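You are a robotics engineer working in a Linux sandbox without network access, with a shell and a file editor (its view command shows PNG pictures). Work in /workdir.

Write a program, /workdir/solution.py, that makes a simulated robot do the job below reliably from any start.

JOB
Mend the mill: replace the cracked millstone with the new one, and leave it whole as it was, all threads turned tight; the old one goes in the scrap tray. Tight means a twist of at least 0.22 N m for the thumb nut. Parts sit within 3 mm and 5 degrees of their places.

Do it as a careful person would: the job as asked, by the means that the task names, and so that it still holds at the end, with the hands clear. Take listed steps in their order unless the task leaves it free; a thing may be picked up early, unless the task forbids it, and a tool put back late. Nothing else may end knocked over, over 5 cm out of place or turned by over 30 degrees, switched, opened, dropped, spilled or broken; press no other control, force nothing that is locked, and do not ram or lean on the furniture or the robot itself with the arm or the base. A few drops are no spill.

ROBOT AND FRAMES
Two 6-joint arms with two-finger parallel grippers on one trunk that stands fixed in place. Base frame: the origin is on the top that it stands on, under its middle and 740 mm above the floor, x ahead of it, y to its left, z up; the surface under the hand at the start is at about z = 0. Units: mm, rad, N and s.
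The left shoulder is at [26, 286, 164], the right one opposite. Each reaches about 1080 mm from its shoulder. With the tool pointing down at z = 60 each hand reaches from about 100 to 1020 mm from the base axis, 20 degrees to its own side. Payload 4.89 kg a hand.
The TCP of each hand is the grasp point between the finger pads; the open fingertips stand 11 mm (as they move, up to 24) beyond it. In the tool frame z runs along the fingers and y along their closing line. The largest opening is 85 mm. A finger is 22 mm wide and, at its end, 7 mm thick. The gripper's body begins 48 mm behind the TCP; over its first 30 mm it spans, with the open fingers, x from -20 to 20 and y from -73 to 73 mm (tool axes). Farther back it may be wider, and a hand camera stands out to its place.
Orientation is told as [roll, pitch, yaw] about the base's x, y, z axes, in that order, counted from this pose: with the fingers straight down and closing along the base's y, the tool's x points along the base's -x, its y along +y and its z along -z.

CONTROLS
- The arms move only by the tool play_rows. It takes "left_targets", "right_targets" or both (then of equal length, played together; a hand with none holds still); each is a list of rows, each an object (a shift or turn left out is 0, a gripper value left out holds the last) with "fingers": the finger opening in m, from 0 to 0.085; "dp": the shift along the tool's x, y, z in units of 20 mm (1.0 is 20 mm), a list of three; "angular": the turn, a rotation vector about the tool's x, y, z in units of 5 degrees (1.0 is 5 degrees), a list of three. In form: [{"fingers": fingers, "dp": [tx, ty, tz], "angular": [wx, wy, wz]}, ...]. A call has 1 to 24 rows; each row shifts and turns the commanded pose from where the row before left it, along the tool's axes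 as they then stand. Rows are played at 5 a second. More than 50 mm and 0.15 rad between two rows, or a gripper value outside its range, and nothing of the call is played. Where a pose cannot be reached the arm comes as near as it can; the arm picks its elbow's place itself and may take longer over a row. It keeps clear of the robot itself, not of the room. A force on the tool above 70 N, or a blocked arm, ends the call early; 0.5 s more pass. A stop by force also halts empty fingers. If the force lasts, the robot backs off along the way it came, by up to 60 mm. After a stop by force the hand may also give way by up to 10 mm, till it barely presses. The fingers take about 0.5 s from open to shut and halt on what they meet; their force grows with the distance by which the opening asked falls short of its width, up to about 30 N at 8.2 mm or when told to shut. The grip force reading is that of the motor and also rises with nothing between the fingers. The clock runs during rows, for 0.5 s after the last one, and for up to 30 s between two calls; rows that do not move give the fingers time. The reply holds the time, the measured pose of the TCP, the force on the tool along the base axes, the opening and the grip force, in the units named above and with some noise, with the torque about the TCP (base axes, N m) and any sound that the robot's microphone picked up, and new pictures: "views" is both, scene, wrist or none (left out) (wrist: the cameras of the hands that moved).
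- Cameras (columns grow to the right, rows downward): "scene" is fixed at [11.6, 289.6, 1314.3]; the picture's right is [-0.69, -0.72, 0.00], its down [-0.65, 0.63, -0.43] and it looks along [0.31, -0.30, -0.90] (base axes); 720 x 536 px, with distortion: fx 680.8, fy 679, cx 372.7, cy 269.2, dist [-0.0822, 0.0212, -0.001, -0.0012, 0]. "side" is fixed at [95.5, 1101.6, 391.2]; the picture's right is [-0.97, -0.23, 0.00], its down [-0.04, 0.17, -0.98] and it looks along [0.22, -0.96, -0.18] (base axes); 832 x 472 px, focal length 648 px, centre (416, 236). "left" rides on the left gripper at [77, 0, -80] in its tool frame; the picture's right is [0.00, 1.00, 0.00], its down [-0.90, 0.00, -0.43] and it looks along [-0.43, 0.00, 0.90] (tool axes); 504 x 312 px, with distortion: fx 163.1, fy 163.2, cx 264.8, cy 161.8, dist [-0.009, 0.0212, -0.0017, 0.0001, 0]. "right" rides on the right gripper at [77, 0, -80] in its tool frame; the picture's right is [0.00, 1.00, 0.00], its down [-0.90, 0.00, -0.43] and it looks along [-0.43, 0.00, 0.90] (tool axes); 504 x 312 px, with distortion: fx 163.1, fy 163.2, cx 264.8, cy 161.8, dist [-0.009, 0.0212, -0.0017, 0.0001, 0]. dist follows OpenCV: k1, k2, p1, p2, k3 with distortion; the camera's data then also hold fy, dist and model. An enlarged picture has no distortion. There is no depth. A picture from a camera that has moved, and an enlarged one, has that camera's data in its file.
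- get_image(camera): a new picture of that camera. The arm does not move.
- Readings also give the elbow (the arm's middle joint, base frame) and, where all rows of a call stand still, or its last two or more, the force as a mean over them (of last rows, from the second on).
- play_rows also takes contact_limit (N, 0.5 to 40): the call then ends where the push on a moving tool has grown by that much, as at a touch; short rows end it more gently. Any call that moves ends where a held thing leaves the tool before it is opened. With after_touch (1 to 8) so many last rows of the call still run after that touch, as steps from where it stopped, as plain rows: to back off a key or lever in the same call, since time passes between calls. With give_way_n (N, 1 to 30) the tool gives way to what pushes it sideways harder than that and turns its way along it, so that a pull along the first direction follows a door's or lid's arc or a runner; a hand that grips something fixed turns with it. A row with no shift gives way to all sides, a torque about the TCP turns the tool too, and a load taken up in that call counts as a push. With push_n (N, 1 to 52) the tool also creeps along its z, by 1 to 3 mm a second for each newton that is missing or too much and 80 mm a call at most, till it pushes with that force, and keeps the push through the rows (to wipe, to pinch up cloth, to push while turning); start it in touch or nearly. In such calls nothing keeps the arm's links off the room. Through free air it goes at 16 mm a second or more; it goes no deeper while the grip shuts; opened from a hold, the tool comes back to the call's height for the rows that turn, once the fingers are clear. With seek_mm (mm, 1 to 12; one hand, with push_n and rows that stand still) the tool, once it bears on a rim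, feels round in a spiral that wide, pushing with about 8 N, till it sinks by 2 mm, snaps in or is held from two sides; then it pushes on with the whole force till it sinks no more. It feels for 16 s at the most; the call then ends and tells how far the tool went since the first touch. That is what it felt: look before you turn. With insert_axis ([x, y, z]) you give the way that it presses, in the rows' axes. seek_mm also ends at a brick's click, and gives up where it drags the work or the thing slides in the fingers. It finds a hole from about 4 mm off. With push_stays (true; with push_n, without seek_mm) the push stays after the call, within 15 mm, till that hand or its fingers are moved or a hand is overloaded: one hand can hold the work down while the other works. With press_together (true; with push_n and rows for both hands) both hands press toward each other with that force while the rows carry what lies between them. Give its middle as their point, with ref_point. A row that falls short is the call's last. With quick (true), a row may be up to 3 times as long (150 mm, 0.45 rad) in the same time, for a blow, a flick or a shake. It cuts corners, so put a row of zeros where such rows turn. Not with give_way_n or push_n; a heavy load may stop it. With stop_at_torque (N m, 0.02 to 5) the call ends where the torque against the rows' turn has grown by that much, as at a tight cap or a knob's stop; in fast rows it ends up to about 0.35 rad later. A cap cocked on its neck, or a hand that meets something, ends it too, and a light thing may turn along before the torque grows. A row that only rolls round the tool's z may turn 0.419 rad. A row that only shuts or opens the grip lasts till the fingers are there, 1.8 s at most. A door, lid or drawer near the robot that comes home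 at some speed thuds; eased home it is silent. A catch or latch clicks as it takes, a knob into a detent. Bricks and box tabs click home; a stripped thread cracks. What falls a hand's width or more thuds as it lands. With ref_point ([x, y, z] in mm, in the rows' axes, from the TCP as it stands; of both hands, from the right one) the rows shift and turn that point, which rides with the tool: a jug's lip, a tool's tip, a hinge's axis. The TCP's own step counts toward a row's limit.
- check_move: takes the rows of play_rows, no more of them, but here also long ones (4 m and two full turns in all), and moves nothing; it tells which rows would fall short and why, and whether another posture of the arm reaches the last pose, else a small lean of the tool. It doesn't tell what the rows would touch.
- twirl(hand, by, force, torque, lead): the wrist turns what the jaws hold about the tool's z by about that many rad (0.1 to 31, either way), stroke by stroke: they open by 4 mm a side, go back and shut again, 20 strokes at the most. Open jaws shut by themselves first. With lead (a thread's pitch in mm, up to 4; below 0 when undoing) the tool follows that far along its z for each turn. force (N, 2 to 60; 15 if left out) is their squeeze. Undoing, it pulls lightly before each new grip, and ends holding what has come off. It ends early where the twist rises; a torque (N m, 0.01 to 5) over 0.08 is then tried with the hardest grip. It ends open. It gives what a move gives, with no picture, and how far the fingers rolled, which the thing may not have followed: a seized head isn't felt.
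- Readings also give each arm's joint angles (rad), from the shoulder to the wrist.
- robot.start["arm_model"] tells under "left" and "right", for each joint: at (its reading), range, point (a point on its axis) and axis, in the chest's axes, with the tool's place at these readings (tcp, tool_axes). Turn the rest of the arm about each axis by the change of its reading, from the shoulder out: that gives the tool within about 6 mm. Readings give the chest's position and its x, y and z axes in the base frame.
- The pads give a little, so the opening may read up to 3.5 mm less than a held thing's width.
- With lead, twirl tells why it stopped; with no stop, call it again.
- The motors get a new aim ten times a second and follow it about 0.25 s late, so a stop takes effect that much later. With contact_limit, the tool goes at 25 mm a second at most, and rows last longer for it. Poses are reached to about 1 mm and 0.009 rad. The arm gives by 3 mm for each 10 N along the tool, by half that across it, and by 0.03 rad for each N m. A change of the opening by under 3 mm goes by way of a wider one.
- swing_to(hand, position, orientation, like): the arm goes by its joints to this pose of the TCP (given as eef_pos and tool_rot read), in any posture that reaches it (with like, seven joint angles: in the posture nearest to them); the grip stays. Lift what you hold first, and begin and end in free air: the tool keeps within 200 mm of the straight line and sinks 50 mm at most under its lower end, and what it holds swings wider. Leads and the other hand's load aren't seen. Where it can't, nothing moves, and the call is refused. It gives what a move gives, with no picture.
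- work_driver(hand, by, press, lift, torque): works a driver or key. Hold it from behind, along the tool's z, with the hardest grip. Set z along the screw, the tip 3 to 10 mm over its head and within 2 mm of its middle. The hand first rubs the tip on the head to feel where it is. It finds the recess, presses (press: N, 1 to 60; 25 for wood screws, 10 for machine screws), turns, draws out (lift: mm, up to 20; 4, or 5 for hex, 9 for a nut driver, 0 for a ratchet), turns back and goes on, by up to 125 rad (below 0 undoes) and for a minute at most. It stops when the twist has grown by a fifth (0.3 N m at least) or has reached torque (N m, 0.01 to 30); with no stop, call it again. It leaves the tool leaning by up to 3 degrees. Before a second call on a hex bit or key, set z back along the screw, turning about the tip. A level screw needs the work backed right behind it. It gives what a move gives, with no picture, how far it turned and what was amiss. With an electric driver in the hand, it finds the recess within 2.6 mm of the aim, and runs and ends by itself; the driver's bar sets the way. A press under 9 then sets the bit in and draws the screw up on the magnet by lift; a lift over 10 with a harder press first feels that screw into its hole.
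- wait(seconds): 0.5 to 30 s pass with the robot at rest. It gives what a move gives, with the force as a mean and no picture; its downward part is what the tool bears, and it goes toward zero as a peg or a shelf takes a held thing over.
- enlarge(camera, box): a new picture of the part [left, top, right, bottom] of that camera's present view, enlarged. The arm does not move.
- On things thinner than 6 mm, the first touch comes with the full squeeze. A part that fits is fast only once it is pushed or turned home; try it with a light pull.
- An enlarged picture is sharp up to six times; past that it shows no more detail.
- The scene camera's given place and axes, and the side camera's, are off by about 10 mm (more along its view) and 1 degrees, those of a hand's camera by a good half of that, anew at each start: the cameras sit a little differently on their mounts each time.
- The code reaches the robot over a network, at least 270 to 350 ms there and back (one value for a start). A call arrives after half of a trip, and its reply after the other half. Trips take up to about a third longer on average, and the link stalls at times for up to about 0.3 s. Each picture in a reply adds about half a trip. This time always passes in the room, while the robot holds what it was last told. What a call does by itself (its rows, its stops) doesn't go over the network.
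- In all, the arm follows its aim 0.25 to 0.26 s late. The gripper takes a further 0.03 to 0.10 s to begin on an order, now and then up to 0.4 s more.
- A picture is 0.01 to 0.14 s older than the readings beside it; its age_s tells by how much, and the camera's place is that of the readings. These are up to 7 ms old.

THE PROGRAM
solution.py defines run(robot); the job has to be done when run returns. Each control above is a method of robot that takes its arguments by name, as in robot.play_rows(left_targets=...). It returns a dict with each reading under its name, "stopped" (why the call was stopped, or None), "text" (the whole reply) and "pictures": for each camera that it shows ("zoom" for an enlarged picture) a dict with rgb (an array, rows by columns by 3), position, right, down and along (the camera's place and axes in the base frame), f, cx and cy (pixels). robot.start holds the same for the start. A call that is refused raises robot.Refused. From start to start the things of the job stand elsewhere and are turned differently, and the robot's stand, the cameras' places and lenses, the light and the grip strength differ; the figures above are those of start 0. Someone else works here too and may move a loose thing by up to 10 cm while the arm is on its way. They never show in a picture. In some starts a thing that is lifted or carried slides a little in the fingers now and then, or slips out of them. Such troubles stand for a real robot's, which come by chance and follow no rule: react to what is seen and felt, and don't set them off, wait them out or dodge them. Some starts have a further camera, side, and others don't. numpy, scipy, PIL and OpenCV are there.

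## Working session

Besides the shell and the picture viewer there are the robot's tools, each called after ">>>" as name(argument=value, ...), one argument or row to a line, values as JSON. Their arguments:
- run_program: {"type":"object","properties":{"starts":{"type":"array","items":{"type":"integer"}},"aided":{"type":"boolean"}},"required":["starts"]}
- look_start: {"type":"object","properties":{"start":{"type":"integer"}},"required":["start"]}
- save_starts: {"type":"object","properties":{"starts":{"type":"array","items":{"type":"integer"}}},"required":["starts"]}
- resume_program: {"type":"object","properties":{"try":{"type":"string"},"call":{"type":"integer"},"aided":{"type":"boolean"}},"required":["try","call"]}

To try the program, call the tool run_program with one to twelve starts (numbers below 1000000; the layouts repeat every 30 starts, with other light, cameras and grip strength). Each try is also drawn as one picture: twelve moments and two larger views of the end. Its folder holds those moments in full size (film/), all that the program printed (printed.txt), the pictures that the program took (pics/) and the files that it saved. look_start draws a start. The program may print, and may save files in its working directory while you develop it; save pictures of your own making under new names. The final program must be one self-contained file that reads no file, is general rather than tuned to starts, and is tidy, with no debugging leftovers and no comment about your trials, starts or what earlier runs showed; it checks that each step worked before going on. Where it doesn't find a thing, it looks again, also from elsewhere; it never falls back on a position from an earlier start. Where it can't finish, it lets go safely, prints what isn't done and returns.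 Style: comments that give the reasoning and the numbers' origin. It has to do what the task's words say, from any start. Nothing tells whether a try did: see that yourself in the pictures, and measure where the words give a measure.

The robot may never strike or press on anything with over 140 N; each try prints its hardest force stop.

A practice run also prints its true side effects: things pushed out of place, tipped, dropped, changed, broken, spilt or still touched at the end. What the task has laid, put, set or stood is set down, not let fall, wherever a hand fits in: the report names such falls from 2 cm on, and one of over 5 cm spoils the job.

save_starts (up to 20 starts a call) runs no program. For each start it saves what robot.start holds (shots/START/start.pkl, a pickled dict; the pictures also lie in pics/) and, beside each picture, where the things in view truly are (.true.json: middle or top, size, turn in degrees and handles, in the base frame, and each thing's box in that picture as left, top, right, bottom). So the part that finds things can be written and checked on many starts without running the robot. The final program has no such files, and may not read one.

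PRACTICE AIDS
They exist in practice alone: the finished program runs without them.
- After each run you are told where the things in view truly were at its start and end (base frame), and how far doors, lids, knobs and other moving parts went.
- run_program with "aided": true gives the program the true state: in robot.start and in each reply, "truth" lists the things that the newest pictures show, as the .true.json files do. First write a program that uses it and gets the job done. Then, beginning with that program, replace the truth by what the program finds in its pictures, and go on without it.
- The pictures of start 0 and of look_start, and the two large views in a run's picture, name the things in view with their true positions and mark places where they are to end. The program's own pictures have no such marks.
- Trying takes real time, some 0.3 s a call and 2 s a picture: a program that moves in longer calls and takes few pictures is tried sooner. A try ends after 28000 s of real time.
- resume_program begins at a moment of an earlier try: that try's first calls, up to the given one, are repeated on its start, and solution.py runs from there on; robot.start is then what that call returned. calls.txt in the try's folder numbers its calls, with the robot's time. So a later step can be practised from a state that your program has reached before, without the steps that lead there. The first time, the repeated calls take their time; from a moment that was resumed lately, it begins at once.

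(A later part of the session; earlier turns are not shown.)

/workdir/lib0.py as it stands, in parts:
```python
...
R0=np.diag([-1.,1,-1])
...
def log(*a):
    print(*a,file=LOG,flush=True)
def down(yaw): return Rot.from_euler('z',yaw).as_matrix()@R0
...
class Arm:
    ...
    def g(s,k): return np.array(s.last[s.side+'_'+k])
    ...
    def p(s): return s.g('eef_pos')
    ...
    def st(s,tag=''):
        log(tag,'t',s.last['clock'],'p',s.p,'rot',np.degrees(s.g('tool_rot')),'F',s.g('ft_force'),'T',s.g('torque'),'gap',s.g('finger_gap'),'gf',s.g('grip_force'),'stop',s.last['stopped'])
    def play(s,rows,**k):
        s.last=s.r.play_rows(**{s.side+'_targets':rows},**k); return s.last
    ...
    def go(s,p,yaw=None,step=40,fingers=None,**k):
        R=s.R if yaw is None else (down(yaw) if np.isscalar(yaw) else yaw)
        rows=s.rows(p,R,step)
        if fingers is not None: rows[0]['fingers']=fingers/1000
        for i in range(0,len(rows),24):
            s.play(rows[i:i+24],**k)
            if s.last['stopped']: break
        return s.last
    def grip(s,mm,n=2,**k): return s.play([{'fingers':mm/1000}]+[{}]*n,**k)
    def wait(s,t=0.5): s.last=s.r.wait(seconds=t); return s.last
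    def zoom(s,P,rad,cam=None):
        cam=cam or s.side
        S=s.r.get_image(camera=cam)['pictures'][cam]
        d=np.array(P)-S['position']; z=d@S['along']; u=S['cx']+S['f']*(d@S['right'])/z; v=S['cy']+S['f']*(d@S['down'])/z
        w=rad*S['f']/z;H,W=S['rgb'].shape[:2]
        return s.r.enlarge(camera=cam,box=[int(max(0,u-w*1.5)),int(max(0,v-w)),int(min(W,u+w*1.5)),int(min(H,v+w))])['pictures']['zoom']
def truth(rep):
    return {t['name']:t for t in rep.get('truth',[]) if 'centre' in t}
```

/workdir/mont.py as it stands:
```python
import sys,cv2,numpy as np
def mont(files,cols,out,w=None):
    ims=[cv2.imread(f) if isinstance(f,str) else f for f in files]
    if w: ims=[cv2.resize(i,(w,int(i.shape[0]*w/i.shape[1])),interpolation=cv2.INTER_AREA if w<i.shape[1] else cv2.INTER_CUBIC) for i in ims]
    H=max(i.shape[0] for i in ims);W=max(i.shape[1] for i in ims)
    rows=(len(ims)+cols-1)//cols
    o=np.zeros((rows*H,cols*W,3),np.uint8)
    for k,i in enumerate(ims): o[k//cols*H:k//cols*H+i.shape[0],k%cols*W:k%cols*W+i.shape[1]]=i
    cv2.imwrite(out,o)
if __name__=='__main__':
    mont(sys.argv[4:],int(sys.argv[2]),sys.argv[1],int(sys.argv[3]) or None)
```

```bash
cd /workdir/runs/004_start10/pics; python3 ../../../mont.py ../../../v/a.png 3 600 006_right.png 007_right.png 009_zoom.png 031_right.png 032_right.png 024_right.png 012_zoom.png 019_zoom.png 026_zoom.png 035_zoom.png 046_zoom.png 050_zoom.png; cat 009_zoom.json
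```

```text
{"position": [292.9, -11.2, 248.0], "right": [-0.0008, 1.0, -0.0002], "down": [0.9028, 0.0008, 0.4301], "along": [0.4301, 0.0003, -0.9028], "f": 613.2, "cx": 249.3, "cy": 111.8, "age_s": 0.045}
```

View /workdir/v/a.png

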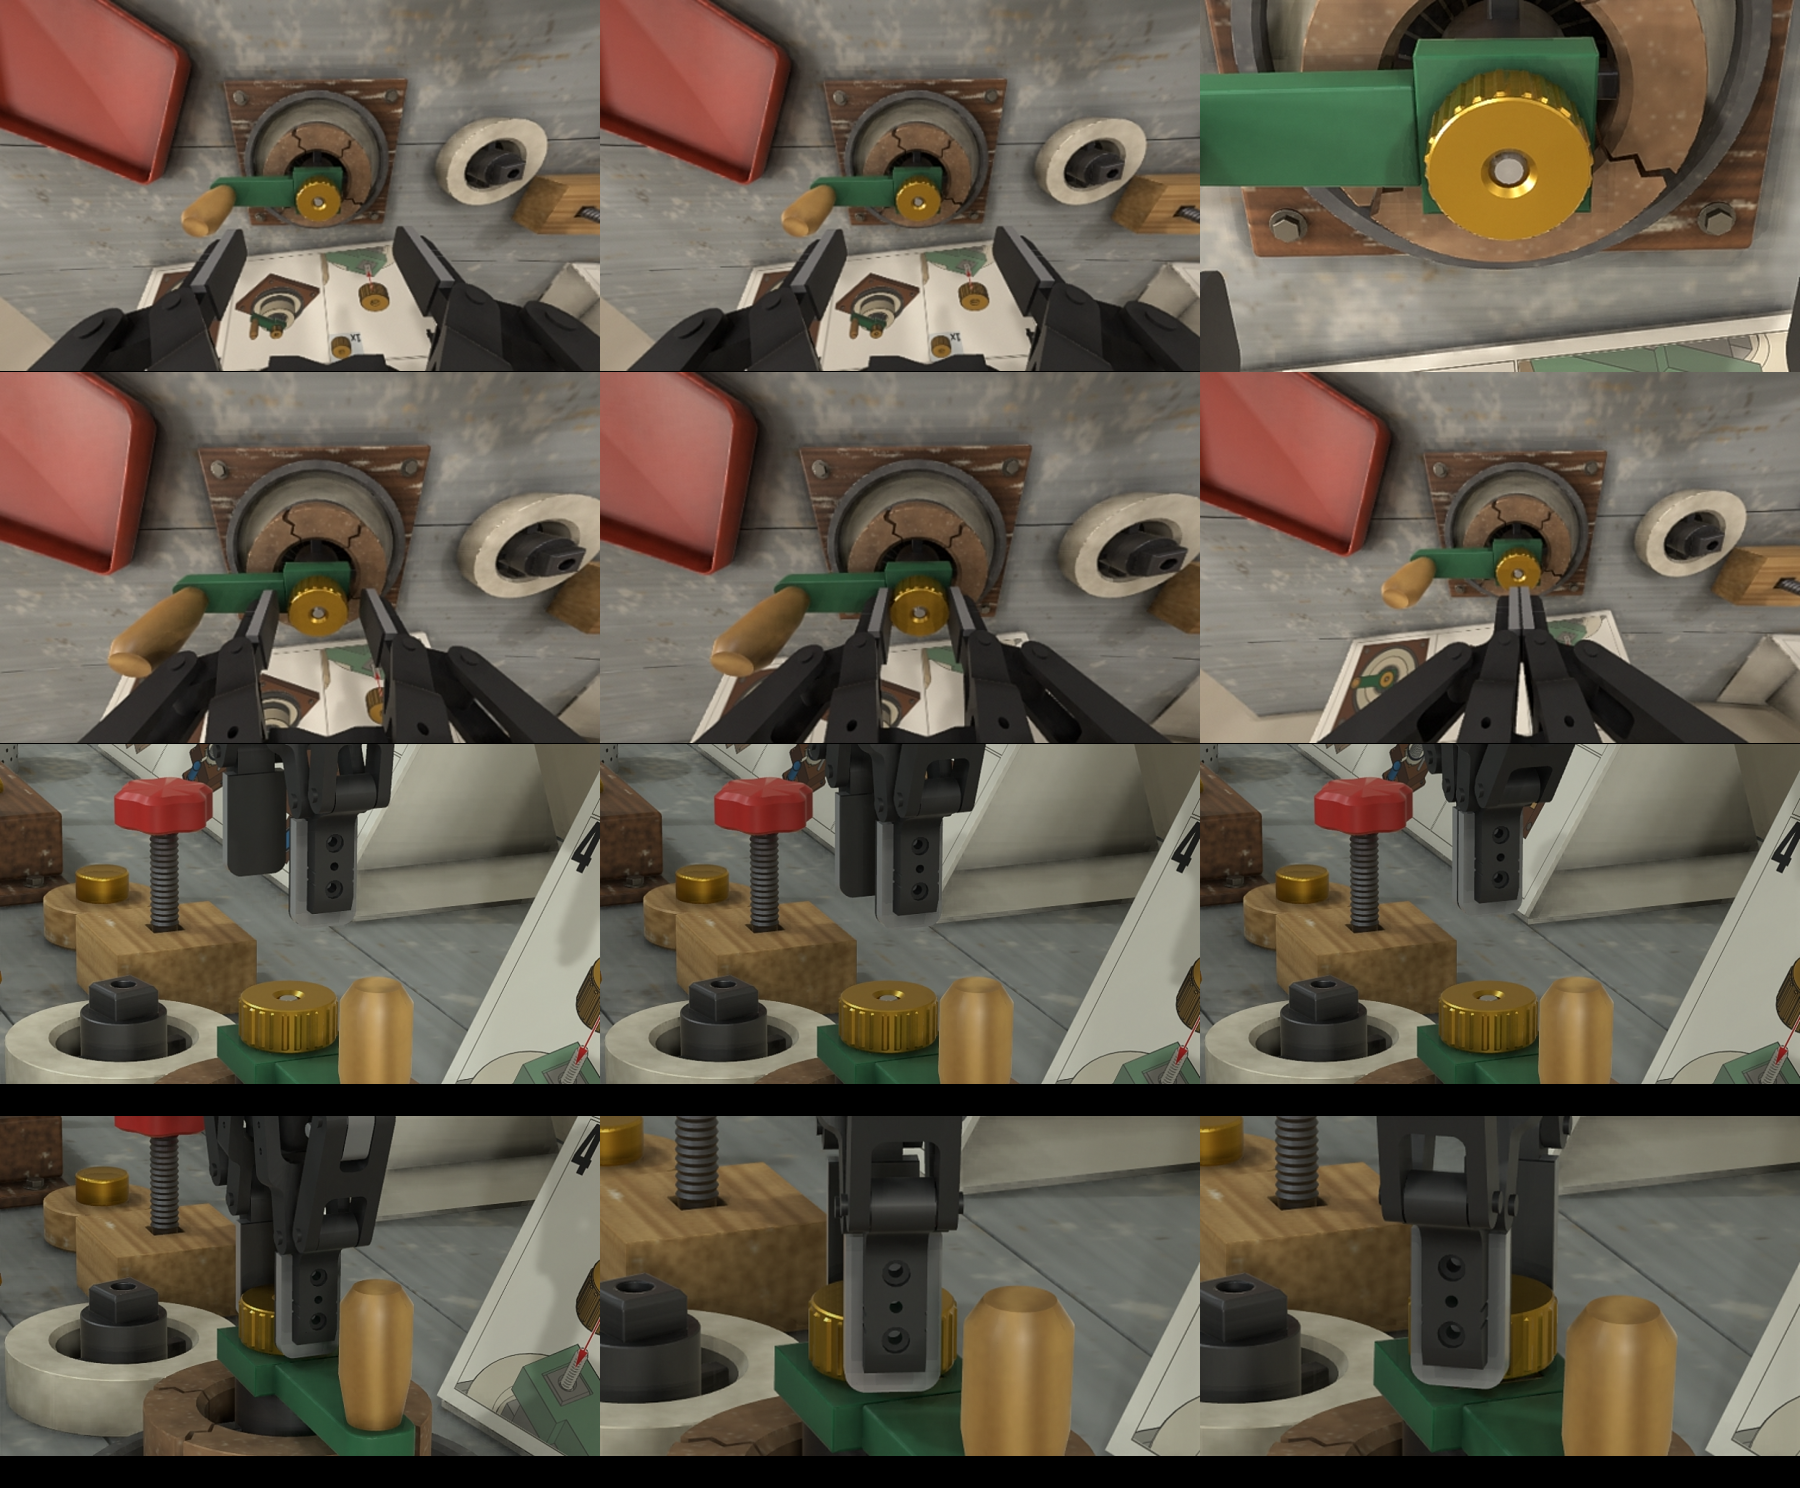

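```bash
cd /workdir; cat > exp.py <<'E'
def run(robot):
    A=Arm(robot,'right');L=Arm(robot,'left')
    c=np.array([370.3,-10.,0])
    L.go([420,420,400],0);L.st('left')
    A.go([c[0],c[1],260],0);A.wait();A.st('over')
    cmd=A.p.copy()
    for d in ([10,0,0],[10,0,0],[1,0,0],[1,0,0],[-.5,0,0],[-.5,0,0],[-.5,0,0],[-.5,0,0],[-10,0,0],[-10,0,0],[0,10,0],[0,10,0],[0,-.5,0],[0,-.5,0],[0,-1,0],[0,-1,0],[0,-17,0],[0,0,-30],[0,0,-30],[0,0,-1],[0,0,1],[0,0,1],[0,0,29],[0,0,30]):
        cmd=cmd+d
        A.play([{'dp':list(R0.T@d/20)}]);p1=A.p;A.wait();log(d,'err',p1-cmd,A.p-cmd,np.degrees(A.g('tool_rot')))
    A.go([c[0],c[1],150],0,fingers=50);A.wait();A.st('low')
    A.go([c[0],c[1],121],0,step=15,contact_limit=5);A.st('atnut')
    for i in range(6):
        A.last=robot.twirl(hand='right',by=-31,force=30,lead=-1.25);A.st('tw');log(A.last['text'])
        if A.g('finger_gap')<40: break
    A.zoom(c+[0,0,112],40,'side')
    A.go(A.p+[0,0,20],step=10);A.wait(1);A.st('up');log(A.last['text'])
    A.zoom(c+[0,0,112],40,'side')
    A.zoom(c+[0,0,122],40)
    log(truth(robot.get_image(camera='scene')))
E
cat lib0.py exp.py > solution.py
```

```text
(no output)
```

>>> run_program(
  starts=[10],
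  aided=true,
)

```text
start 10: the program ran to its end; ended at 479 s after 69 calls; force stops 0; side effects: none; picture: runs/005_start10/film.png
truly, at the start (base frame, mm): new millstone middle [373.0, 198.0, 25.0], turned 105.0 degrees; mill crank middle [371.0, -46.0, 113.0], turned -90.0 degrees; thumb nut middle [370.0, -10.0, 104.0], turned -90.0 degrees; cracked millstone middle [370.0, -10.0, 71.0], turned -90.0 degrees; scrap tray top [285.0, -242.0, 4.0], turned -121.0 degrees; press spindle middle [430.0, 315.0, 56.0], turned -90.0 degrees; spindle holder middle [430.0, 315.0, 18.0], turned -90.0 degrees; leaflet middle [617.0, -60.0, 133.0], turned -83.0 degrees; pressing block middle [430.0, 420.0, 18.0], turned -90.0 degrees; wing nut middle [336.0, 335.0, 12.0], turned -50.0 degrees; scrap tray middle [285.0, -242.0, 13.0], turned -121.0 degrees; wing nut middle [336.0, 420.0, 12.0], turned -90.0 degrees
truly, at the end (base frame, mm): new millstone middle [373.0, 198.0, 25.0], turned 105.0 degrees; mill crank middle [370.0, -49.0, 110.0], turned -90.0 degrees; thumb nut middle [371.0, -10.0, 112.0], turned -88.0 degrees; cracked millstone middle [370.0, -10.0, 71.0], turned -90.0 degrees; scrap tray top [285.0, -242.0, 4.0], turned -121.0 degrees; leaflet middle [617.0, -60.0, 133.0], turned -83.0 degrees; scrap tray middle [285.0, -242.0, 13.0], turned -121.0 degrees; press spindle middle [430.0, 315.0, 56.0], turned -90.0 degrees; spindle holder middle [430.0, 315.0, 18.0], turned -90.0 degrees; wing nut middle [336.0, 335.0, 12.0], turned -50.0 degrees; pressing block middle [430.0, 420.0, 18.0], turned -90.0 degrees; wing nut middle [336.0, 420.0, 12.0], turned -90.0 degrees; cross beam middle [246.0, 400.0, 14.0], turned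 -87.0 degrees; leaflet middle [644.0, 610.0, 133.0], turned -90.0 degrees
```

```bash
cd /workdir; d=$(ls -d runs/* | tail -1); cut -c1-700 $d/log.txt | grep -v '^left_\|^chest\|^right_[etfgj]\|clock\|joints allow';  python3 mont.py v/a.png 3 600 $d/pics/*zoom.png; tail -8 $d/calls.txt
```

```text
left t 1.9 p [420.  421.4 400. ] rot [-0.34 -0.17  0.  ] F [-0.3  0.1  0.5] T [-0.03  0.01  0.  ] gap 85.1 gf 0.1 stop None
over t 6.4 p [370.7  -9.8 261.3] rot [0. 0. 0.] F [-0.1  0.2 -0.1] T [ 0.02 -0.01  0.02] gap 85.1 gf 0.1 stop None
[10, 0, 0] err [-0.4  0.4  0.5] [-0.4  0.4  0.5] [0. 0. 0.]
[10, 0, 0] err [-0.2 -0.3 -0.6] [ 0.1 -0.3  0.3] [0. 0. 0.]
[1, 0, 0] err [ 0.2 -0.3  0. ] [ 0.2 -0.3  0. ] [0. 0. 0.]
[1, 0, 0] err [ 0.2 -0.2 -0.1] [ 0.1 -0.2  0. ] [0. 0. 0.]
[-0.5, 0, 0] err [-0.5 -0.1 -1.2] [-0.5 -0.1 -1.2] [0. 0. 0.]
[-0.5, 0, 0] err [ 0.  -0.1 -1.2] [ 0.  -0.1 -1.2] [0. 0. 0.]
[-0.5, 0, 0] err [ 0.5 -0.1 -1.2] [ 0.5 -0.1 -1.2] [0. 0. 0.]
[-0.5, 0, 0] err [ 0.  -0.2 -1.1] [ 0.  -0.2 -1.1] [0. 0. 0.]
[-10, 0, 0] err [-0.2 -0.6 -0.4] [-0.4 -0.7 -0.4] [0. 0. 0.]
[-10, 0, 0] err [-0.8  0.2 -0.5] [-0.7  0.  -0.5] [0. 0. 0.]
[0, 10, 0] err [-1.  -0.6 -1. ] [-1.1 -0.5 -0.8] [0. 0. 0.]
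[0, 10, 0] err [-1.2  0.5 -1.2] [-1.   0.4 -1.1] [0. 0. 0.]
[0, -0.5, 0] err [-0.2  0.1 -0.1] [-0.2 -0.1 -0.5] [0. 0. 0.]
[0, -0.5, 0] err [-0.2  0.4 -0.5] [-0.2  0.4 -0.5] [0. 0. 0.]
[0, -1, 0] err [ 0.3  0.5 -0.6] [ 0.2  0.5 -0.6] [0. 0. 0.]
[0, -1, 0] err [ 0.  -0.4 -0.7] [-0.1 -0.3 -0.7] [0. 0. 0.]
[0, -17, 0] err [-1.   0.4 -0.8] [-0.9  0.3 -0.8] [0. 0. 0.]
[0, 0, -30] err [-1.7 -0.6 -0.9] [-1.8 -0.7 -0.8] [0. 0. 0.]
[0, 0, -30] err [-3.4 -0.5 -0.7] [-3.2 -0.5 -0.3] [0. 0. 0.]
[0, 0, -1] err [-2.4 -0.6 -0.6] [-2.5 -0.5 -0.6] [0. 0. 0.]
[0, 0, 1] err [-1.5 -0.6 -0.7] [-1.5 -0.5 -0.7] [0. 0. 0.]
[0, 0, 1] err [-1.4 -0.8 -0.6] [-1.4 -0.7 -0.7] [0. 0. 0.]
[0, 0, 29] err [-0.3 -0.4 -0.5] [-0.7 -0.6 -0.8] [0. 0. 0.]
[0, 0, 30] err [-0.9 -2.3  1.5] [-0.9 -2.2  1. ] [0. 0. 0.]
low t 65.0 p [370.9  -9.2 150.9] rot [0. 0. 0.] F [ 0.1 -0.7 -0.3] T [-0.02  0.   -0.01] gap 50.1 gf 0.0 stop None
atnut t 67.0 p [370.9  -9.1 119.4] rot [0. 0. 0.] F [-0.4 -0.6  0.3] T [0.04 0.01 0.02] gap 50.1 gf 0.1 stop None
tw t 132.4 p [370.6 -10.2 122.6] rot [  -0.4    -0.52 -170.28] F [ 0.1 -0.4  0.3] T [-0.01  0.03  0.  ] gap 51.5 gf 0.0 stop None
right_mean force: [0.18, -0.11, 0.06]
fingers rolled: -15.882
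strokes: 6
tw t 206.6 p [370.8  -9.8 126. ] rot [   0.29   -0.52 -169.71] F [ 0.1 -0.3  0.1] T [0.02 0.02 0.03] gap 51.5 gf 0.1 stop None
right_mean force: [-0.02, 0.02, 0.12]
fingers rolled: -15.708
strokes: 6
tw t 278.3 p [370.5  -9.8 128.8] rot [ 0.29  1.2  33.29] F [0.1 0.9 0.2] T [-0.01 -0.02 -0.02] gap 50.8 gf 0.1 stop None
right_mean force: [0.01, 0.32, -0.04]
fingers rolled: -10.873
strokes: 6
tw t 341.9 p [371.   -9.8 131.9] rot [  -0.23   -0.97 -158.71] F [-0.2  0.4  0. ] T [-0.01  0.   -0.02] gap 50.0 gf 0.0 stop None
right_mean force: [0.02, 0.19, -0.25]
fingers rolled: -12.235
strokes: 7
tw t 410.3 p [370.5 -10.  135.8] rot [   0.     -0.92 -163.41] F [-0.1 -0.4  0. ] T [0.03 0.01 0.04] gap 51.3 gf 0.1 stop None
right_mean force: [0.14, 0.19, 0.23]
fingers rolled: -12.409
strokes: 6
tw t 473.0 p [371.8 -10.3 137.1] rot [0.29 0.8  2.52] F [0.3 0.4 0.8] T [-0.02  0.    0.  ] gap 51.3 gf 0.1 stop None
right_mean force: [-0.3, -0.31, 0.05]
fingers rolled: -6.056
strokes: 6
up t 476.9 p [373.2 -11.1 156.2] rot [0.29 0.8  2.52] F [-0.1  0.7  0.3] T [0.02 0.01 0.02] gap 51.3 gf 0.1 stop None
right_mean force: [0.23, -0.02, -0.08]
{'new millstone': {'name': 'new millstone', 'centre': [373.0, 198.0, 25.0], 'size': [104.0, 104.0, 50.0], 'yaw': 105.0, 'tilt': 0, 'foot_top_z': [0.0, 50.0]}, 'mill crank': {'name': 'mill crank', 'centre': [370.0, -49.0, 110.0], 'size': [112.0, 40.0, 58.0], 'yaw': -90.0, 'tilt': 8, 'foot_top_z': [74.0, 147.0]}, 'thumb nut': {'name': 'thumb nut', 'centre': [371.0, -10.0, 112.0], 'size': [34.0, 34.0, 16.0], 'yaw': -88.0, 'tilt': 0, 'foot_top_z': [104.0, 120.0]}, 'cracked millstone': {'name': 'cracked millstone', 'centre': [370.0, -10.0, 71.0], 'size': [104.0, 104.0, 50.0], 'yaw': -90.0, 'tilt': 0, 'foot_top_z': [46.0, 96.0]}, 'leaflet': {'name':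 'leaflet', 'centre': [644.0, 610.0, 133.0], 'siz
62 473.8 s enlarge
63 475.1 s play_rows
64 476.9 s wait
65 477.2 s get_image
66 477.7 s enlarge
67 478.1 s get_image
68 478.6 s enlarge
69 479.0 s get_image
```

View /workdir/v/a.png

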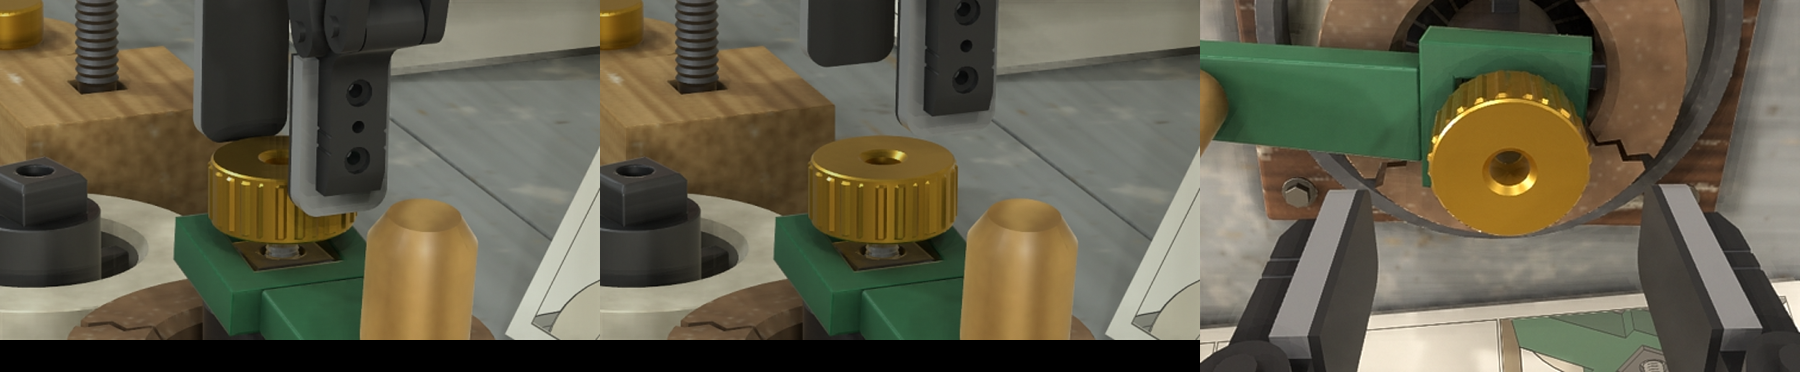

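```bash
cd /workdir; cat >> lib0.py <<'E'
def settle(A,p,yaw,tol=0.45,n=4,**k):
    for i in range(n):
        if np.linalg.norm(A.p-p)<tol and i: break
        A.go(p,yaw,**k)
    return A.p-p
def roll(A,ang,dz=0,rate=0.41,**k):
    n=int(np.ceil(abs(ang)/rate))
    rows=[{'angular':[0,0,np.degrees(ang/n)/5],'dp':[0,0,dz/n/20]} for i in range(n)]
    return A.play(rows,**k)
def tr(robot,*names):
    T=truth(robot.get_image(camera='side'))
    for n in names:
        t=T.get(n); log('   truth',n,t and (t['centre'],t['yaw'],t['tilt'],t['foot_top_z']))
    return T
E
cat > exp.py <<'E'
def run(robot):
    A=Arm(robot,'right');L=Arm(robot,'left')
    c=np.array([370.5,-10.,0])
    L.go([420,420,400],0);L.st('left')
    A.go([c[0],c[1],200],0,fingers=46);A.st('over')
    roll(A,2.2);A.st('rolled')
    yaw=-2.2
    A.go([c[0],c[1],140],yaw)
    z=121
    for i in range(14):
        settle(A,np.array([c[0],c[1],z]),yaw);A.st('at')
        A.grip(0,n=1);A.st('grip')
        try: roll(A,-5.7,-1.2)
        except robot.Refused as e:
            log('refused',e); roll(A,-5.7)
        A.st('turned')
        z0=A.p[2]
        A.play([{'dp':[0,0,-2/20]},{},{},{}]);A.st('pull');F=A.last['right_mean force'];log(F)
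        tr(robot,'thumb nut','mill crank')
        if F[2]>-2.5 and A.p[2]-z0>1: break
        A.play([{'dp':[0,0,2/20]},{'fingers':0.046},{}]);
        z+=1.13
        roll(A,5.7)
    A.go(A.p+[0,0,20],step=10);A.wait(1);A.st('up');log(A.last['right_mean force'])
    A.zoom(c+[0,0,112],40,'side')
    A.zoom(c+[0,0,122],40)
    tr(robot,'thumb nut','mill crank')
E
cat lib0.py exp.py > solution.py
```

```text
(no output)
```

>>> run_program(
  starts=[10],
  aided=true,
)

```text
start 10: the program ran to its end; ended at 116 s after 72 calls; force stops 0; side effects: fm nut is still touched; picture: runs/006_start10/film.png
truly, at the start (base frame, mm): new millstone middle [373.0, 198.0, 25.0], turned 105.0 degrees; mill crank middle [371.0, -46.0, 113.0], turned -90.0 degrees; thumb nut middle [370.0, -10.0, 104.0], turned -90.0 degrees; cracked millstone middle [370.0, -10.0, 71.0], turned -90.0 degrees; scrap tray top [285.0, -242.0, 4.0], turned -121.0 degrees; press spindle middle [430.0, 315.0, 56.0], turned -90.0 degrees; spindle holder middle [430.0, 315.0, 18.0], turned -90.0 degrees; leaflet middle [617.0, -60.0, 133.0], turned -83.0 degrees; pressing block middle [430.0, 420.0, 18.0], turned -90.0 degrees; wing nut middle [336.0, 335.0, 12.0], turned -50.0 degrees; scrap tray middle [285.0, -242.0, 13.0], turned -121.0 degrees; wing nut middle [336.0, 420.0, 12.0], turned -90.0 degrees
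truly, at the end (base frame, mm): new millstone middle [373.0, 198.0, 25.0], turned 105.0 degrees; mill crank middle [370.0, -49.0, 111.0], turned -90.0 degrees; thumb nut middle [370.0, -10.0, 134.0], turned 34.0 degrees; cracked millstone middle [370.0, -10.0, 71.0], turned -90.0 degrees; scrap tray top [285.0, -242.0, 4.0], turned -121.0 degrees; leaflet middle [617.0, -60.0, 133.0], turned -83.0 degrees; scrap tray middle [285.0, -242.0, 13.0], turned -121.0 degrees; press spindle middle [430.0, 315.0, 56.0], turned -90.0 degrees; spindle holder middle [430.0, 315.0, 18.0], turned -90.0 degrees; wing nut middle [336.0, 335.0, 12.0], turned -50.0 degrees; pressing block middle [430.0, 420.0, 18.0], turned -90.0 degrees; wing nut middle [336.0, 420.0, 12.0], turned -90.0 degrees; cross beam middle [246.0, 400.0, 14.0], turned -87.0 degrees; leaflet middle [644.0, 610.0, 133.0], turned -90.0 degrees
```

```bash
cd /workdir; d=$(ls -d runs/* | tail -1); cut -c1-300 $d/log.txt | grep -v '^left_\|^chest\|^right_[etfgj]\|clock\|joints allow\|^grip';  python3 mont.py v/a.png 3 600 $d/pics/*zoom.png; tail -8 $d/calls.txt
```

```text
left t 1.9 p [420.  421.4 400. ] rot [-0.34 -0.17  0.  ] F [-0.3  0.1  0.5] T [-0.03  0.01  0.  ] gap 85.1 gf 0.1 stop None
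over t 4.7 p [370.1  -9.9 200.9] rot [-0.11  0.    0.  ] F [-0.3 -1.1  0.9] T [-0.01  0.   -0.06] gap 46.3 gf 0.1 stop None
rolled t 6.7 p [370.3  -9.4 200.3] rot [  -0.11   -0.11 -126.11] F [0.6 0.  0.6] T [-0.01  0.02  0.02] gap 46.3 gf 0.0 stop None
at t 11.9 p [371.5 -10.  120.9] rot [   0.17    0.   -126.11] F [ 1.1 -1.2 -0.6] T [-0.02  0.   -0.01] gap 46.3 gf 0.0 stop None
turned t 16.9 p [371.1  -9.8 122.4] rot [   0.11    0.   -159.4 ] F [-0.9 -0.2  2.4] T [0.18 0.1  0.  ] gap 33.4 gf 36.0 stop None
pull t 18.5 p [371.1  -9.8 122.4] rot [   0.      0.   -159.63] F [-0.8  0.8 -6. ] T [-0.15 -0.13  0.04] gap 33.4 gf 35.3 stop None
[0.69, 0.63, -5.83]
   truth thumb nut ([371.0, -10.0, 105.0], -123.0, 0, [97.0, 113.0])
   truth mill crank ([371.0, -47.0, 112.0], -90.0, 3, [81.0, 144.0])
at t 28.1 p [371.  -11.2 121.8] rot [  -0.4     0.29 -125.71] F [ 0.3  0.3 -0.9] T [ 0.03  0.03 -0.02] gap 45.9 gf 0.1 stop None
turned t 33.6 p [370.7  -9.8 123.4] rot [  -0.11    0.   -159.11] F [0.  0.6 0.3] T [-0.27 -0.06 -0.06] gap 33.8 gf 35.1 stop None
pull t 35.2 p [370.6  -9.8 123.4] rot [  -0.11    0.11 -159.11] F [ 4.6  1.6 -6. ] T [-0.03 -0.07  0.01] gap 33.8 gf 35.6 stop None
[4.58, 1.64, -5.16]
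   truth thumb nut ([370.0, -10.0, 106.0], -157.0, 0, [98.0, 114.0])
   truth mill crank ([370.0, -48.0, 112.0], -90.0, 4, [78.0, 145.0])
at t 44.9 p [371.2  -9.9 123.4] rot [   0.11   -0.11 -125.88] F [-0.5  0.7 -0.6] T [0.01 0.01 0.01] gap 45.9 gf 0.1 stop None
turned t 50.5 p [371.1  -9.8 124.4] rot [   0.    0. -159.] F [ 0.  -3.6 -0.1] T [ 0.04 -0.02 -0.04] gap 33.9 gf 35.3 stop None
pull t 52.0 p [371.1  -9.8 124.4] rot [  -0.11    0.   -159.17] F [ 0.6 -0.1 -6. ] T [0.05 0.03 0.06] gap 33.9 gf 35.6 stop None
[0.58, 0.1, -6.0]
   truth thumb nut ([370.0, -10.0, 107.0], 170.0, 0, [99.0, 115.0])
   truth mill crank ([370.0, -48.0, 111.0], -90.0, 6, [76.0, 146.0])
at t 58.7 p [370.8 -10.  124.6] rot [   0.11    0.29 -125.82] F [ 0.9  0.1 -0.3] T [ 0.   -0.02  0.02] gap 45.6 gf 0.0 stop None
turned t 63.6 p [370.5 -10.1 125.9] rot [  -0.11    0.11 -159.22] F [ 0.3 -0.3 -0.3] T [-0.01  0.05  0.04] gap 33.8 gf 35.5 stop None
pull t 65.2 p [370.5 -10.1 125.9] rot [  -0.11    0.11 -159.28] F [ 1.  -0.1 -5.3] T [0.01 0.01 0.06] gap 33.8 gf 35.3 stop None
[0.46, 0.71, -5.29]
   truth thumb nut ([370.0, -10.0, 109.0], 136.0, 0, [101.0, 117.0])
   truth mill crank ([370.0, -49.0, 111.0], -90.0, 8, [74.0, 147.0])
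at t 74.9 p [369.8 -10.3 125.8] rot [  -0.11    0.17 -125.94] F [ 0.9  0.  -0.2] T [ 0.01 -0.02  0.04] gap 46.2 gf 0.1 stop None
turned t 80.5 p [370.5 -10.1 127.1] rot [  -0.17    0.   -159.11] F [-4.2 -1.5 -0.2] T [-0.03  0.03  0.04] gap 33.5 gf 36.0 stop None
pull t 82.0 p [370.4 -10.1 127.1] rot [  -0.11    0.11 -159.51] F [ 1.2  1.2 -5.8] T [-0.08  0.03  0.03] gap 33.5 gf 34.6 stop None
[0.39, 0.68, -5.6]
   truth thumb nut ([370.0, -10.0, 110.0], 101.0, 0, [102.0, 118.0])
   truth mill crank ([370.0, -49.0, 111.0], -90.0, 8, [74.0, 147.0])
at t 90.6 p [370.4 -10.  126.9] rot [   0.11    0.17 -126.28] F [ 0.1  0.9 -0.1] T [ 0.   -0.03 -0.01] gap 45.7 gf 0.0 stop None
turned t 95.7 p [370.4  -9.8 128.3] rot [   0.11    0.11 -159.28] F [-0.5  0.1  0.9] T [0.01 0.   0.01] gap 32.9 gf 35.9 stop None
pull t 97.2 p [370.4  -9.8 128.3] rot [   0.11    0.11 -159.4 ] F [ 1.5  0.2 -6.2] T [-0.01 -0.05  0.05] gap 32.9 gf 35.8 stop None
[0.78, 0.5, -5.93]
   truth thumb nut ([371.0, -10.0, 111.0], 67.0, 0, [103.0, 119.0])
   truth mill crank ([370.0, -49.0, 111.0], -90.0, 8, [74.0, 147.0])
at t 103.9 p [370.7 -10.3 127.7] rot [   0.11    0.   -125.82] F [-0.3  0.2 -0.4] T [-0.01  0.04  0.02] gap 46.5 gf 0.0 stop None
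turned t 108.9 p [370.  -10.5 128.4] rot [  -0.11   -0.11 -159.11] F [ 0.9  0.  -0.1] T [ 0.03 -0.05  0.  ] gap 32.9 gf 35.7 stop None
pull t 110.5 p [370.2 -10.4 130.5] rot [  -0.11   -0.11 -159.34] F [-0.2 -0.2 -1.6] T [-0.03 -0.02 -0.01] gap 32.9 gf 35.3 stop None
[0.33, 0.16, -1.0]
   truth thumb nut ([370.0, -10.0, 114.0], 34.0, 0, [105.0, 122.0])
   truth mill crank ([370.0, -49.0, 111.0], -90.0, 8, [74.0, 147.0])
up t 114.0 p [370.  -10.3 150.5] rot [  -0.11   -0.11 -159.34] F [-0.8  0.2 -0.1] T [ 0.02 -0.02  0.  ] gap 32.9 gf 35.8 stop None
[0.01, 0.04, -1.19]
   truth thumb nut ([370.0, -10.0, 134.0], 34.0, 0, [125.0, 142.0])
   truth mill crank ([370.0, -49.0, 111.0], -90.0, 8, [74.0, 147.0])
65 110.8 s get_image
66 112.2 s play_rows
67 114.0 s wait
68 114.2 s get_image
69 114.7 s enlarge
70 115.1 s get_image
71 115.6 s enlarge
72 116.0 s get_image
```

View /workdir/v/a.png

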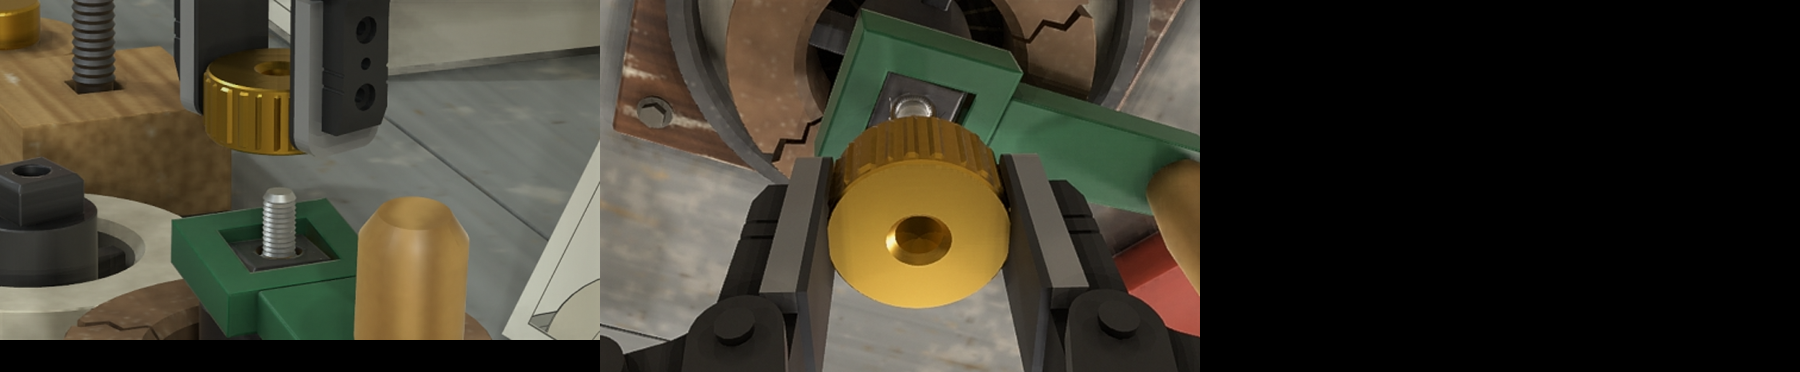

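```bash
cd /workdir; cat > exp.py <<'E'
def run(robot):
    A=Arm(robot,'right');L=Arm(robot,'left')
    c=np.array([370.5,-10.,0])
    L.go([420,420,400],0);L.st('left')
    pts=[(47,158),(61,163),(90,156),(118,240),(190,244),(215,246),(388,225),(344,228),(132,42),(147,-3),(112,-130),(94,-179),(166,51),(371,-210),(387,-473),(197,-182),(450,300),(20,250)]
    for H in (A,L):
      for q in pts:
        for yaw in (0,1.57,-1.57,3.1):
            rows=H.rows([q[0],q[1],250],down(yaw),step=100,astep=.3)
            rows+=[{'dp':[0,0,9.5/3]}]*3
            try: t=robot.check_move(**{H.side+'_targets':rows})['text']
            except robot.Refused as e: t='REF '+str(e)
            log(H.side,q,yaw,t.replace('\n',' | ')[:260])
    A.go([c[0],c[1],260],0);A.play([{}]*5);A.st('over')
    cmd=A.p.copy()
    for step in (30,10,4):
      for d in ([0,0,-60],[0,0,60],[-60,0,0],[0,-60,0],[60,60,0]):
        d=np.array(d);cmd=cmd+d;n=60//step
        A.play([{'dp':list(R0.T@d/20/n)}]*n);p1=A.p;A.play([{}]*3);p2=A.p;A.play([{}]*3);log(step,d,'err',p1-cmd,p2-cmd,A.p-cmd,np.degrees(A.g('tool_rot')))
E
cat lib0.py exp.py > solution.py
```

```text
(no output)
```

>>> run_program(
  starts=[10],
)

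```text
start 10: the program ran to its end; ended at 126 s after 192 calls; force stops 0; side effects: none; picture: runs/007_start10/film.png
truly, at the start (base frame, mm): new millstone middle [373.0, 198.0, 25.0], turned 105.0 degrees; mill crank middle [371.0, -46.0, 113.0], turned -90.0 degrees; thumb nut middle [370.0, -10.0, 104.0], turned -90.0 degrees; cracked millstone middle [370.0, -10.0, 71.0], turned -90.0 degrees; scrap tray top [285.0, -242.0, 4.0], turned -121.0 degrees; press spindle middle [430.0, 315.0, 56.0], turned -90.0 degrees; spindle holder middle [430.0, 315.0, 18.0], turned -90.0 degrees; leaflet middle [617.0, -60.0, 133.0], turned -83.0 degrees; pressing block middle [430.0, 420.0, 18.0], turned -90.0 degrees; wing nut middle [336.0, 335.0, 12.0], turned -50.0 degrees; scrap tray middle [285.0, -242.0, 13.0], turned -121.0 degrees; wing nut middle [336.0, 420.0, 12.0], turned -90.0 degrees
truly, at the end (base frame, mm): new millstone middle [373.0, 198.0, 25.0], turned 105.0 degrees; mill crank middle [371.0, -46.0, 113.0], turned -90.0 degrees; thumb nut middle [370.0, -10.0, 104.0], turned -90.0 degrees; cracked millstone middle [370.0, -10.0, 71.0], turned -90.0 degrees; scrap tray top [285.0, -242.0, 4.0], turned -121.0 degrees; leaflet middle [617.0, -60.0, 133.0], turned -83.0 degrees; press spindle middle [430.0, 315.0, 56.0], turned -90.0 degrees; scrap tray middle [285.0, -242.0, 13.0], turned -121.0 degrees; pressing block middle [430.0, 420.0, 18.0], turned -90.0 degrees; spindle holder middle [430.0, 315.0, 18.0], turned -90.0 degrees; wing nut middle [336.0, 420.0, 12.0], turned -90.0 degrees; wing nut middle [336.0, 335.0, 12.0], turned -50.0 degrees; cross beam middle [246.0, 400.0, 14.0], turned -87.0 degrees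; leaflet middle [644.0, 610.0, 133.0], turned -90.0 degrees
```

```bash
cd /workdir; d=$(ls -d runs/* | tail -1); grep ' err ' $d/log.txt; grep '^right (\|^left (' $d/log.txt | cut -d')' -f2- | cut -d' ' -f3- | sed 's/[0-9]\+/N/g' | sort | uniq -c | sort -rn | head
```

```text
30 [  0   0 -60] err [ 0.8 -0.2 -1. ] [ 0.8 -0.2 -1.5] [ 0.8 -0.2 -1.5] [0. 0. 0.]
30 [ 0  0 60] err [ 1.  -1.4 -0.7] [ 0.9 -1.4 -1.2] [ 0.9 -1.4 -1.2] [0. 0. 0.]
30 [-60   0   0] err [ 1.1 -1.6 -0.9] [ 1.2 -1.5 -0.8] [ 1.2 -1.5 -0.8] [0. 0. 0.]
30 [  0 -60   0] err [ 0.1 -1.7 -2.4] [ 0.1 -1.4 -2.3] [ 0.1 -1.4 -2.3] [0. 0. 0.]
30 [60 60  0] err [ 0.5 -1.  -1.4] [ 0.2 -1.5 -1.1] [ 0.2 -1.4 -1.1] [0. 0. 0.]
10 [  0   0 -60] err [ 0.5 -0.5 -2. ] [ 0.5 -0.5 -1.7] [ 0.5 -0.5 -1.7] [0. 0. 0.]
10 [ 0  0 60] err [ 0.1 -0.9 -0.7] [ 0.2 -0.8 -0.9] [ 0.2 -0.8 -0.8] [0. 0. 0.]
10 [-60   0   0] err [ 0.7 -0.6 -1.3] [ 0.9 -0.5 -1.3] [ 0.9 -0.5 -1.3] [0. 0. 0.]
10 [  0 -60   0] err [ 0.5 -0.5 -0.2] [ 0.4 -0.4 -0.4] [ 0.4 -0.4 -0.4] [0. 0. 0.]
10 [60 60  0] err [ 0.  -0.3 -2.3] [-0.1 -0.5 -2.1] [-0.1 -0.5 -2.1] [0. 0. 0.]
4 [  0   0 -60] err [ 1.2  0.  -1.7] [ 1.3  0.  -1.4] [ 1.3  0.  -1.4] [0. 0. 0.]
4 [ 0  0 60] err [ 0.6 -0.1 -1.8] [ 0.7 -0.1 -1.8] [ 0.7 -0.1 -1.8] [0. 0. 0.]
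4 [-60   0   0] err [ 1.  -0.4 -1.6] [ 1.1 -0.3 -1.7] [ 1.1 -0.3 -1.7] [0. 0. 0.]
4 [  0 -60   0] err [ 1.2 -0.1 -1.1] [ 1.2 -0.1 -1.2] [ 1.2  0.  -1.2] [0. 0. 0.]
4 [60 60  0] err [ 0.3 -0.1 -1.3] [ 0.2 -0.3 -1.2] [ 0.3 -0.3 -1.3] [0. 0. 0.]
     84 every row is in reach
     10 right hand would fall short: row N, N, N, N (row N: the arm would meet the other arm; short by N.N mm and N.N rad; no clear posture reaches the last pose from here; it does with the tool turned by [N.N, N.N, N.N] rad about the base axes)
      7 left hand would fall short: row N, N, N, N, N, N (row N: joint N at its end (N is at the shoulder); short by N.N mm and N.N rad; another posture of the arm reaches the last pose)
      6 right hand would fall short: row N, N, N, N (row N: the arm would meet the other arm; short by N.N mm and N.N rad; no clear posture reaches the last pose from here)
      4 left hand would fall short: row N, N, N, N (row N: joint N at its end (N is at the shoulder); short by N.N mm and N.N rad; another posture of the arm reaches the last pose)
      4 left hand would fall short: row N, N, N (row N: the arm would meet the robot's body; short by N.N mm and N.N rad; no clear posture reaches the last pose from here; it does with the tool turned by [N.N, N.N, N.N] rad about the base axes)
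      3 right hand would fall short: row N, N, N, N, N (row N: the arm would meet the other arm; short by N.N mm and N.N rad; no clear posture reaches the last pose from here)
      2 right hand would fall short: row N, N, N, N (row N: the arm would meet the other arm; short by N.N mm and N.N rad; no clear posture reaches the last pose from here; it does with the tool turned by [N.N, -N.N, N.N] rad about the base axes)
      2 right hand would fall short: row N, N, N, N (row N: the arm would meet the other arm; short by N.N mm and N.N rad; another posture of the arm reaches the last pose)
      2 right hand would fall short: row N, N, N (row N: the arm would meet the other arm; short by N.N mm and N.N rad; no clear posture reaches the last pose from here; it does with the tool turned by [N.N, N.N, N.N] rad about the base axes)
```

```bash
cd /workdir; d=$(ls -d runs/* | tail -1); python3 - <<E
import re,collections
D=collections.OrderedDict()
for l in open('$d/log.txt'):
    m=re.match(r'(right|left) (\(.*?\)) (\S+) (.*)',l)
    if not m: continue
    t=m[4]
    s='ok' if 'every row' in t else re.search(r'\(row \d+: (.*?);',t)[1].replace('the arm would meet ','')[:22]+('/alt' if 'another posture' in t else '')
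    D.setdefault((m[1],m[2]),[]).append(s)
for k,v in D.items(): print(k,v)
E
```

```text
('right', '(47, 158)') ['the other arm/alt', 'the other arm', 'the other arm', 'the other arm/alt']
('right', '(61, 163)') ['the other arm', 'the other arm', 'the other arm', 'the other arm']
('right', '(90, 156)') ['the other arm', 'the other arm', 'the other arm', 'the other arm']
('right', '(118, 240)') ['the other arm', 'the other arm', 'the other arm', 'the other arm']
('right', '(190, 244)') ['the other arm', 'the other arm', 'the other arm', 'the other arm']
('right', '(215, 246)') ['the other arm', 'the other arm', 'the other arm', 'the other arm']
('right', '(388, 225)') ['ok', 'ok', 'ok', 'ok']
('right', '(344, 228)') ['ok', 'ok', 'ok', 'ok']
('right', '(132, 42)') ['ok', 'ok', 'ok', 'ok']
('right', '(147, -3)') ['ok', 'ok', 'ok', 'ok']
('right', '(112, -130)') ['ok', 'ok', 'ok', 'ok']
('right', '(94, -179)') ['ok', 'ok', 'ok', 'ok']
('right', '(166, 51)') ['ok', 'ok', 'ok', 'ok']
('right', '(371, -210)') ['ok', 'ok', 'ok', 'ok']
('right', '(387, -473)') ['ok', 'ok', 'ok', 'joint 6 at its end (1 /alt']
('right', '(197, -182)') ['ok', 'ok', 'ok', 'ok']
('right', '(450, 300)') ['ok', 'ok', 'ok', 'ok']
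('right', '(20, 250)') ['the other arm', 'the other arm', 'the other arm', 'the other arm']
('left', '(47, 158)') ['ok', 'ok', 'ok', 'joint 6 at its end (1 /alt']
('left', '(61, 163)') ['ok', 'ok', 'ok', 'joint 6 at its end (1 /alt']
('left', '(90, 156)') ['ok', 'ok', 'ok', 'joint 6 at its end (1 /alt']
('left', '(118, 240)') ["the robot's body", "the robot's body", "the robot's body", 'joint 6 at its end (1 ']
('left', '(190, 244)') ["the robot's body", 'ok', 'ok', 'joint 6 at its end (1 /alt']
('left', '(215, 246)') ['ok', 'ok', 'ok', 'joint 6 at its end (1 /alt']
('left', '(388, 225)') ['ok', 'ok', 'ok', 'joint 6 at its end (1 /alt']
('left', '(344, 228)') ['ok', 'ok', 'ok', 'joint 6 at its end (1 /alt']
('left', '(132, 42)') ['ok', 'ok', 'ok', 'joint 6 at its end (1 /alt']
('left', '(147, -3)') ['ok', 'ok', 'ok', 'joint 6 at its end (1 /alt']
('left', '(112, -130)') ['ok', 'the other arm', 'ok', 'joint 6 at its end (1 /alt']
('left', '(94, -179)') ['the other arm', 'the other arm', 'the other arm', 'joint 6 at its end (1 ']
('left', '(166, 51)') ['ok', 'ok', 'ok', 'joint 6 at its end (1 /alt']
('left', '(371, -210)') ['ok', 'ok', 'ok', 'joint 6 at its end (1 /alt']
('left', '(387, -473)') ['the other arm', 'the other arm', 'the other arm', 'the other arm']
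('left', '(197, -182)') ['ok', 'ok', 'ok', 'joint 6 at its end (1 /alt']
('left', '(450, 300)') ['ok', 'ok', 'ok', 'ok']
('left', '(20, 250)') ["the robot's body", "the robot's body", "the robot's body", 'joint 6 at its end (1 ']
```

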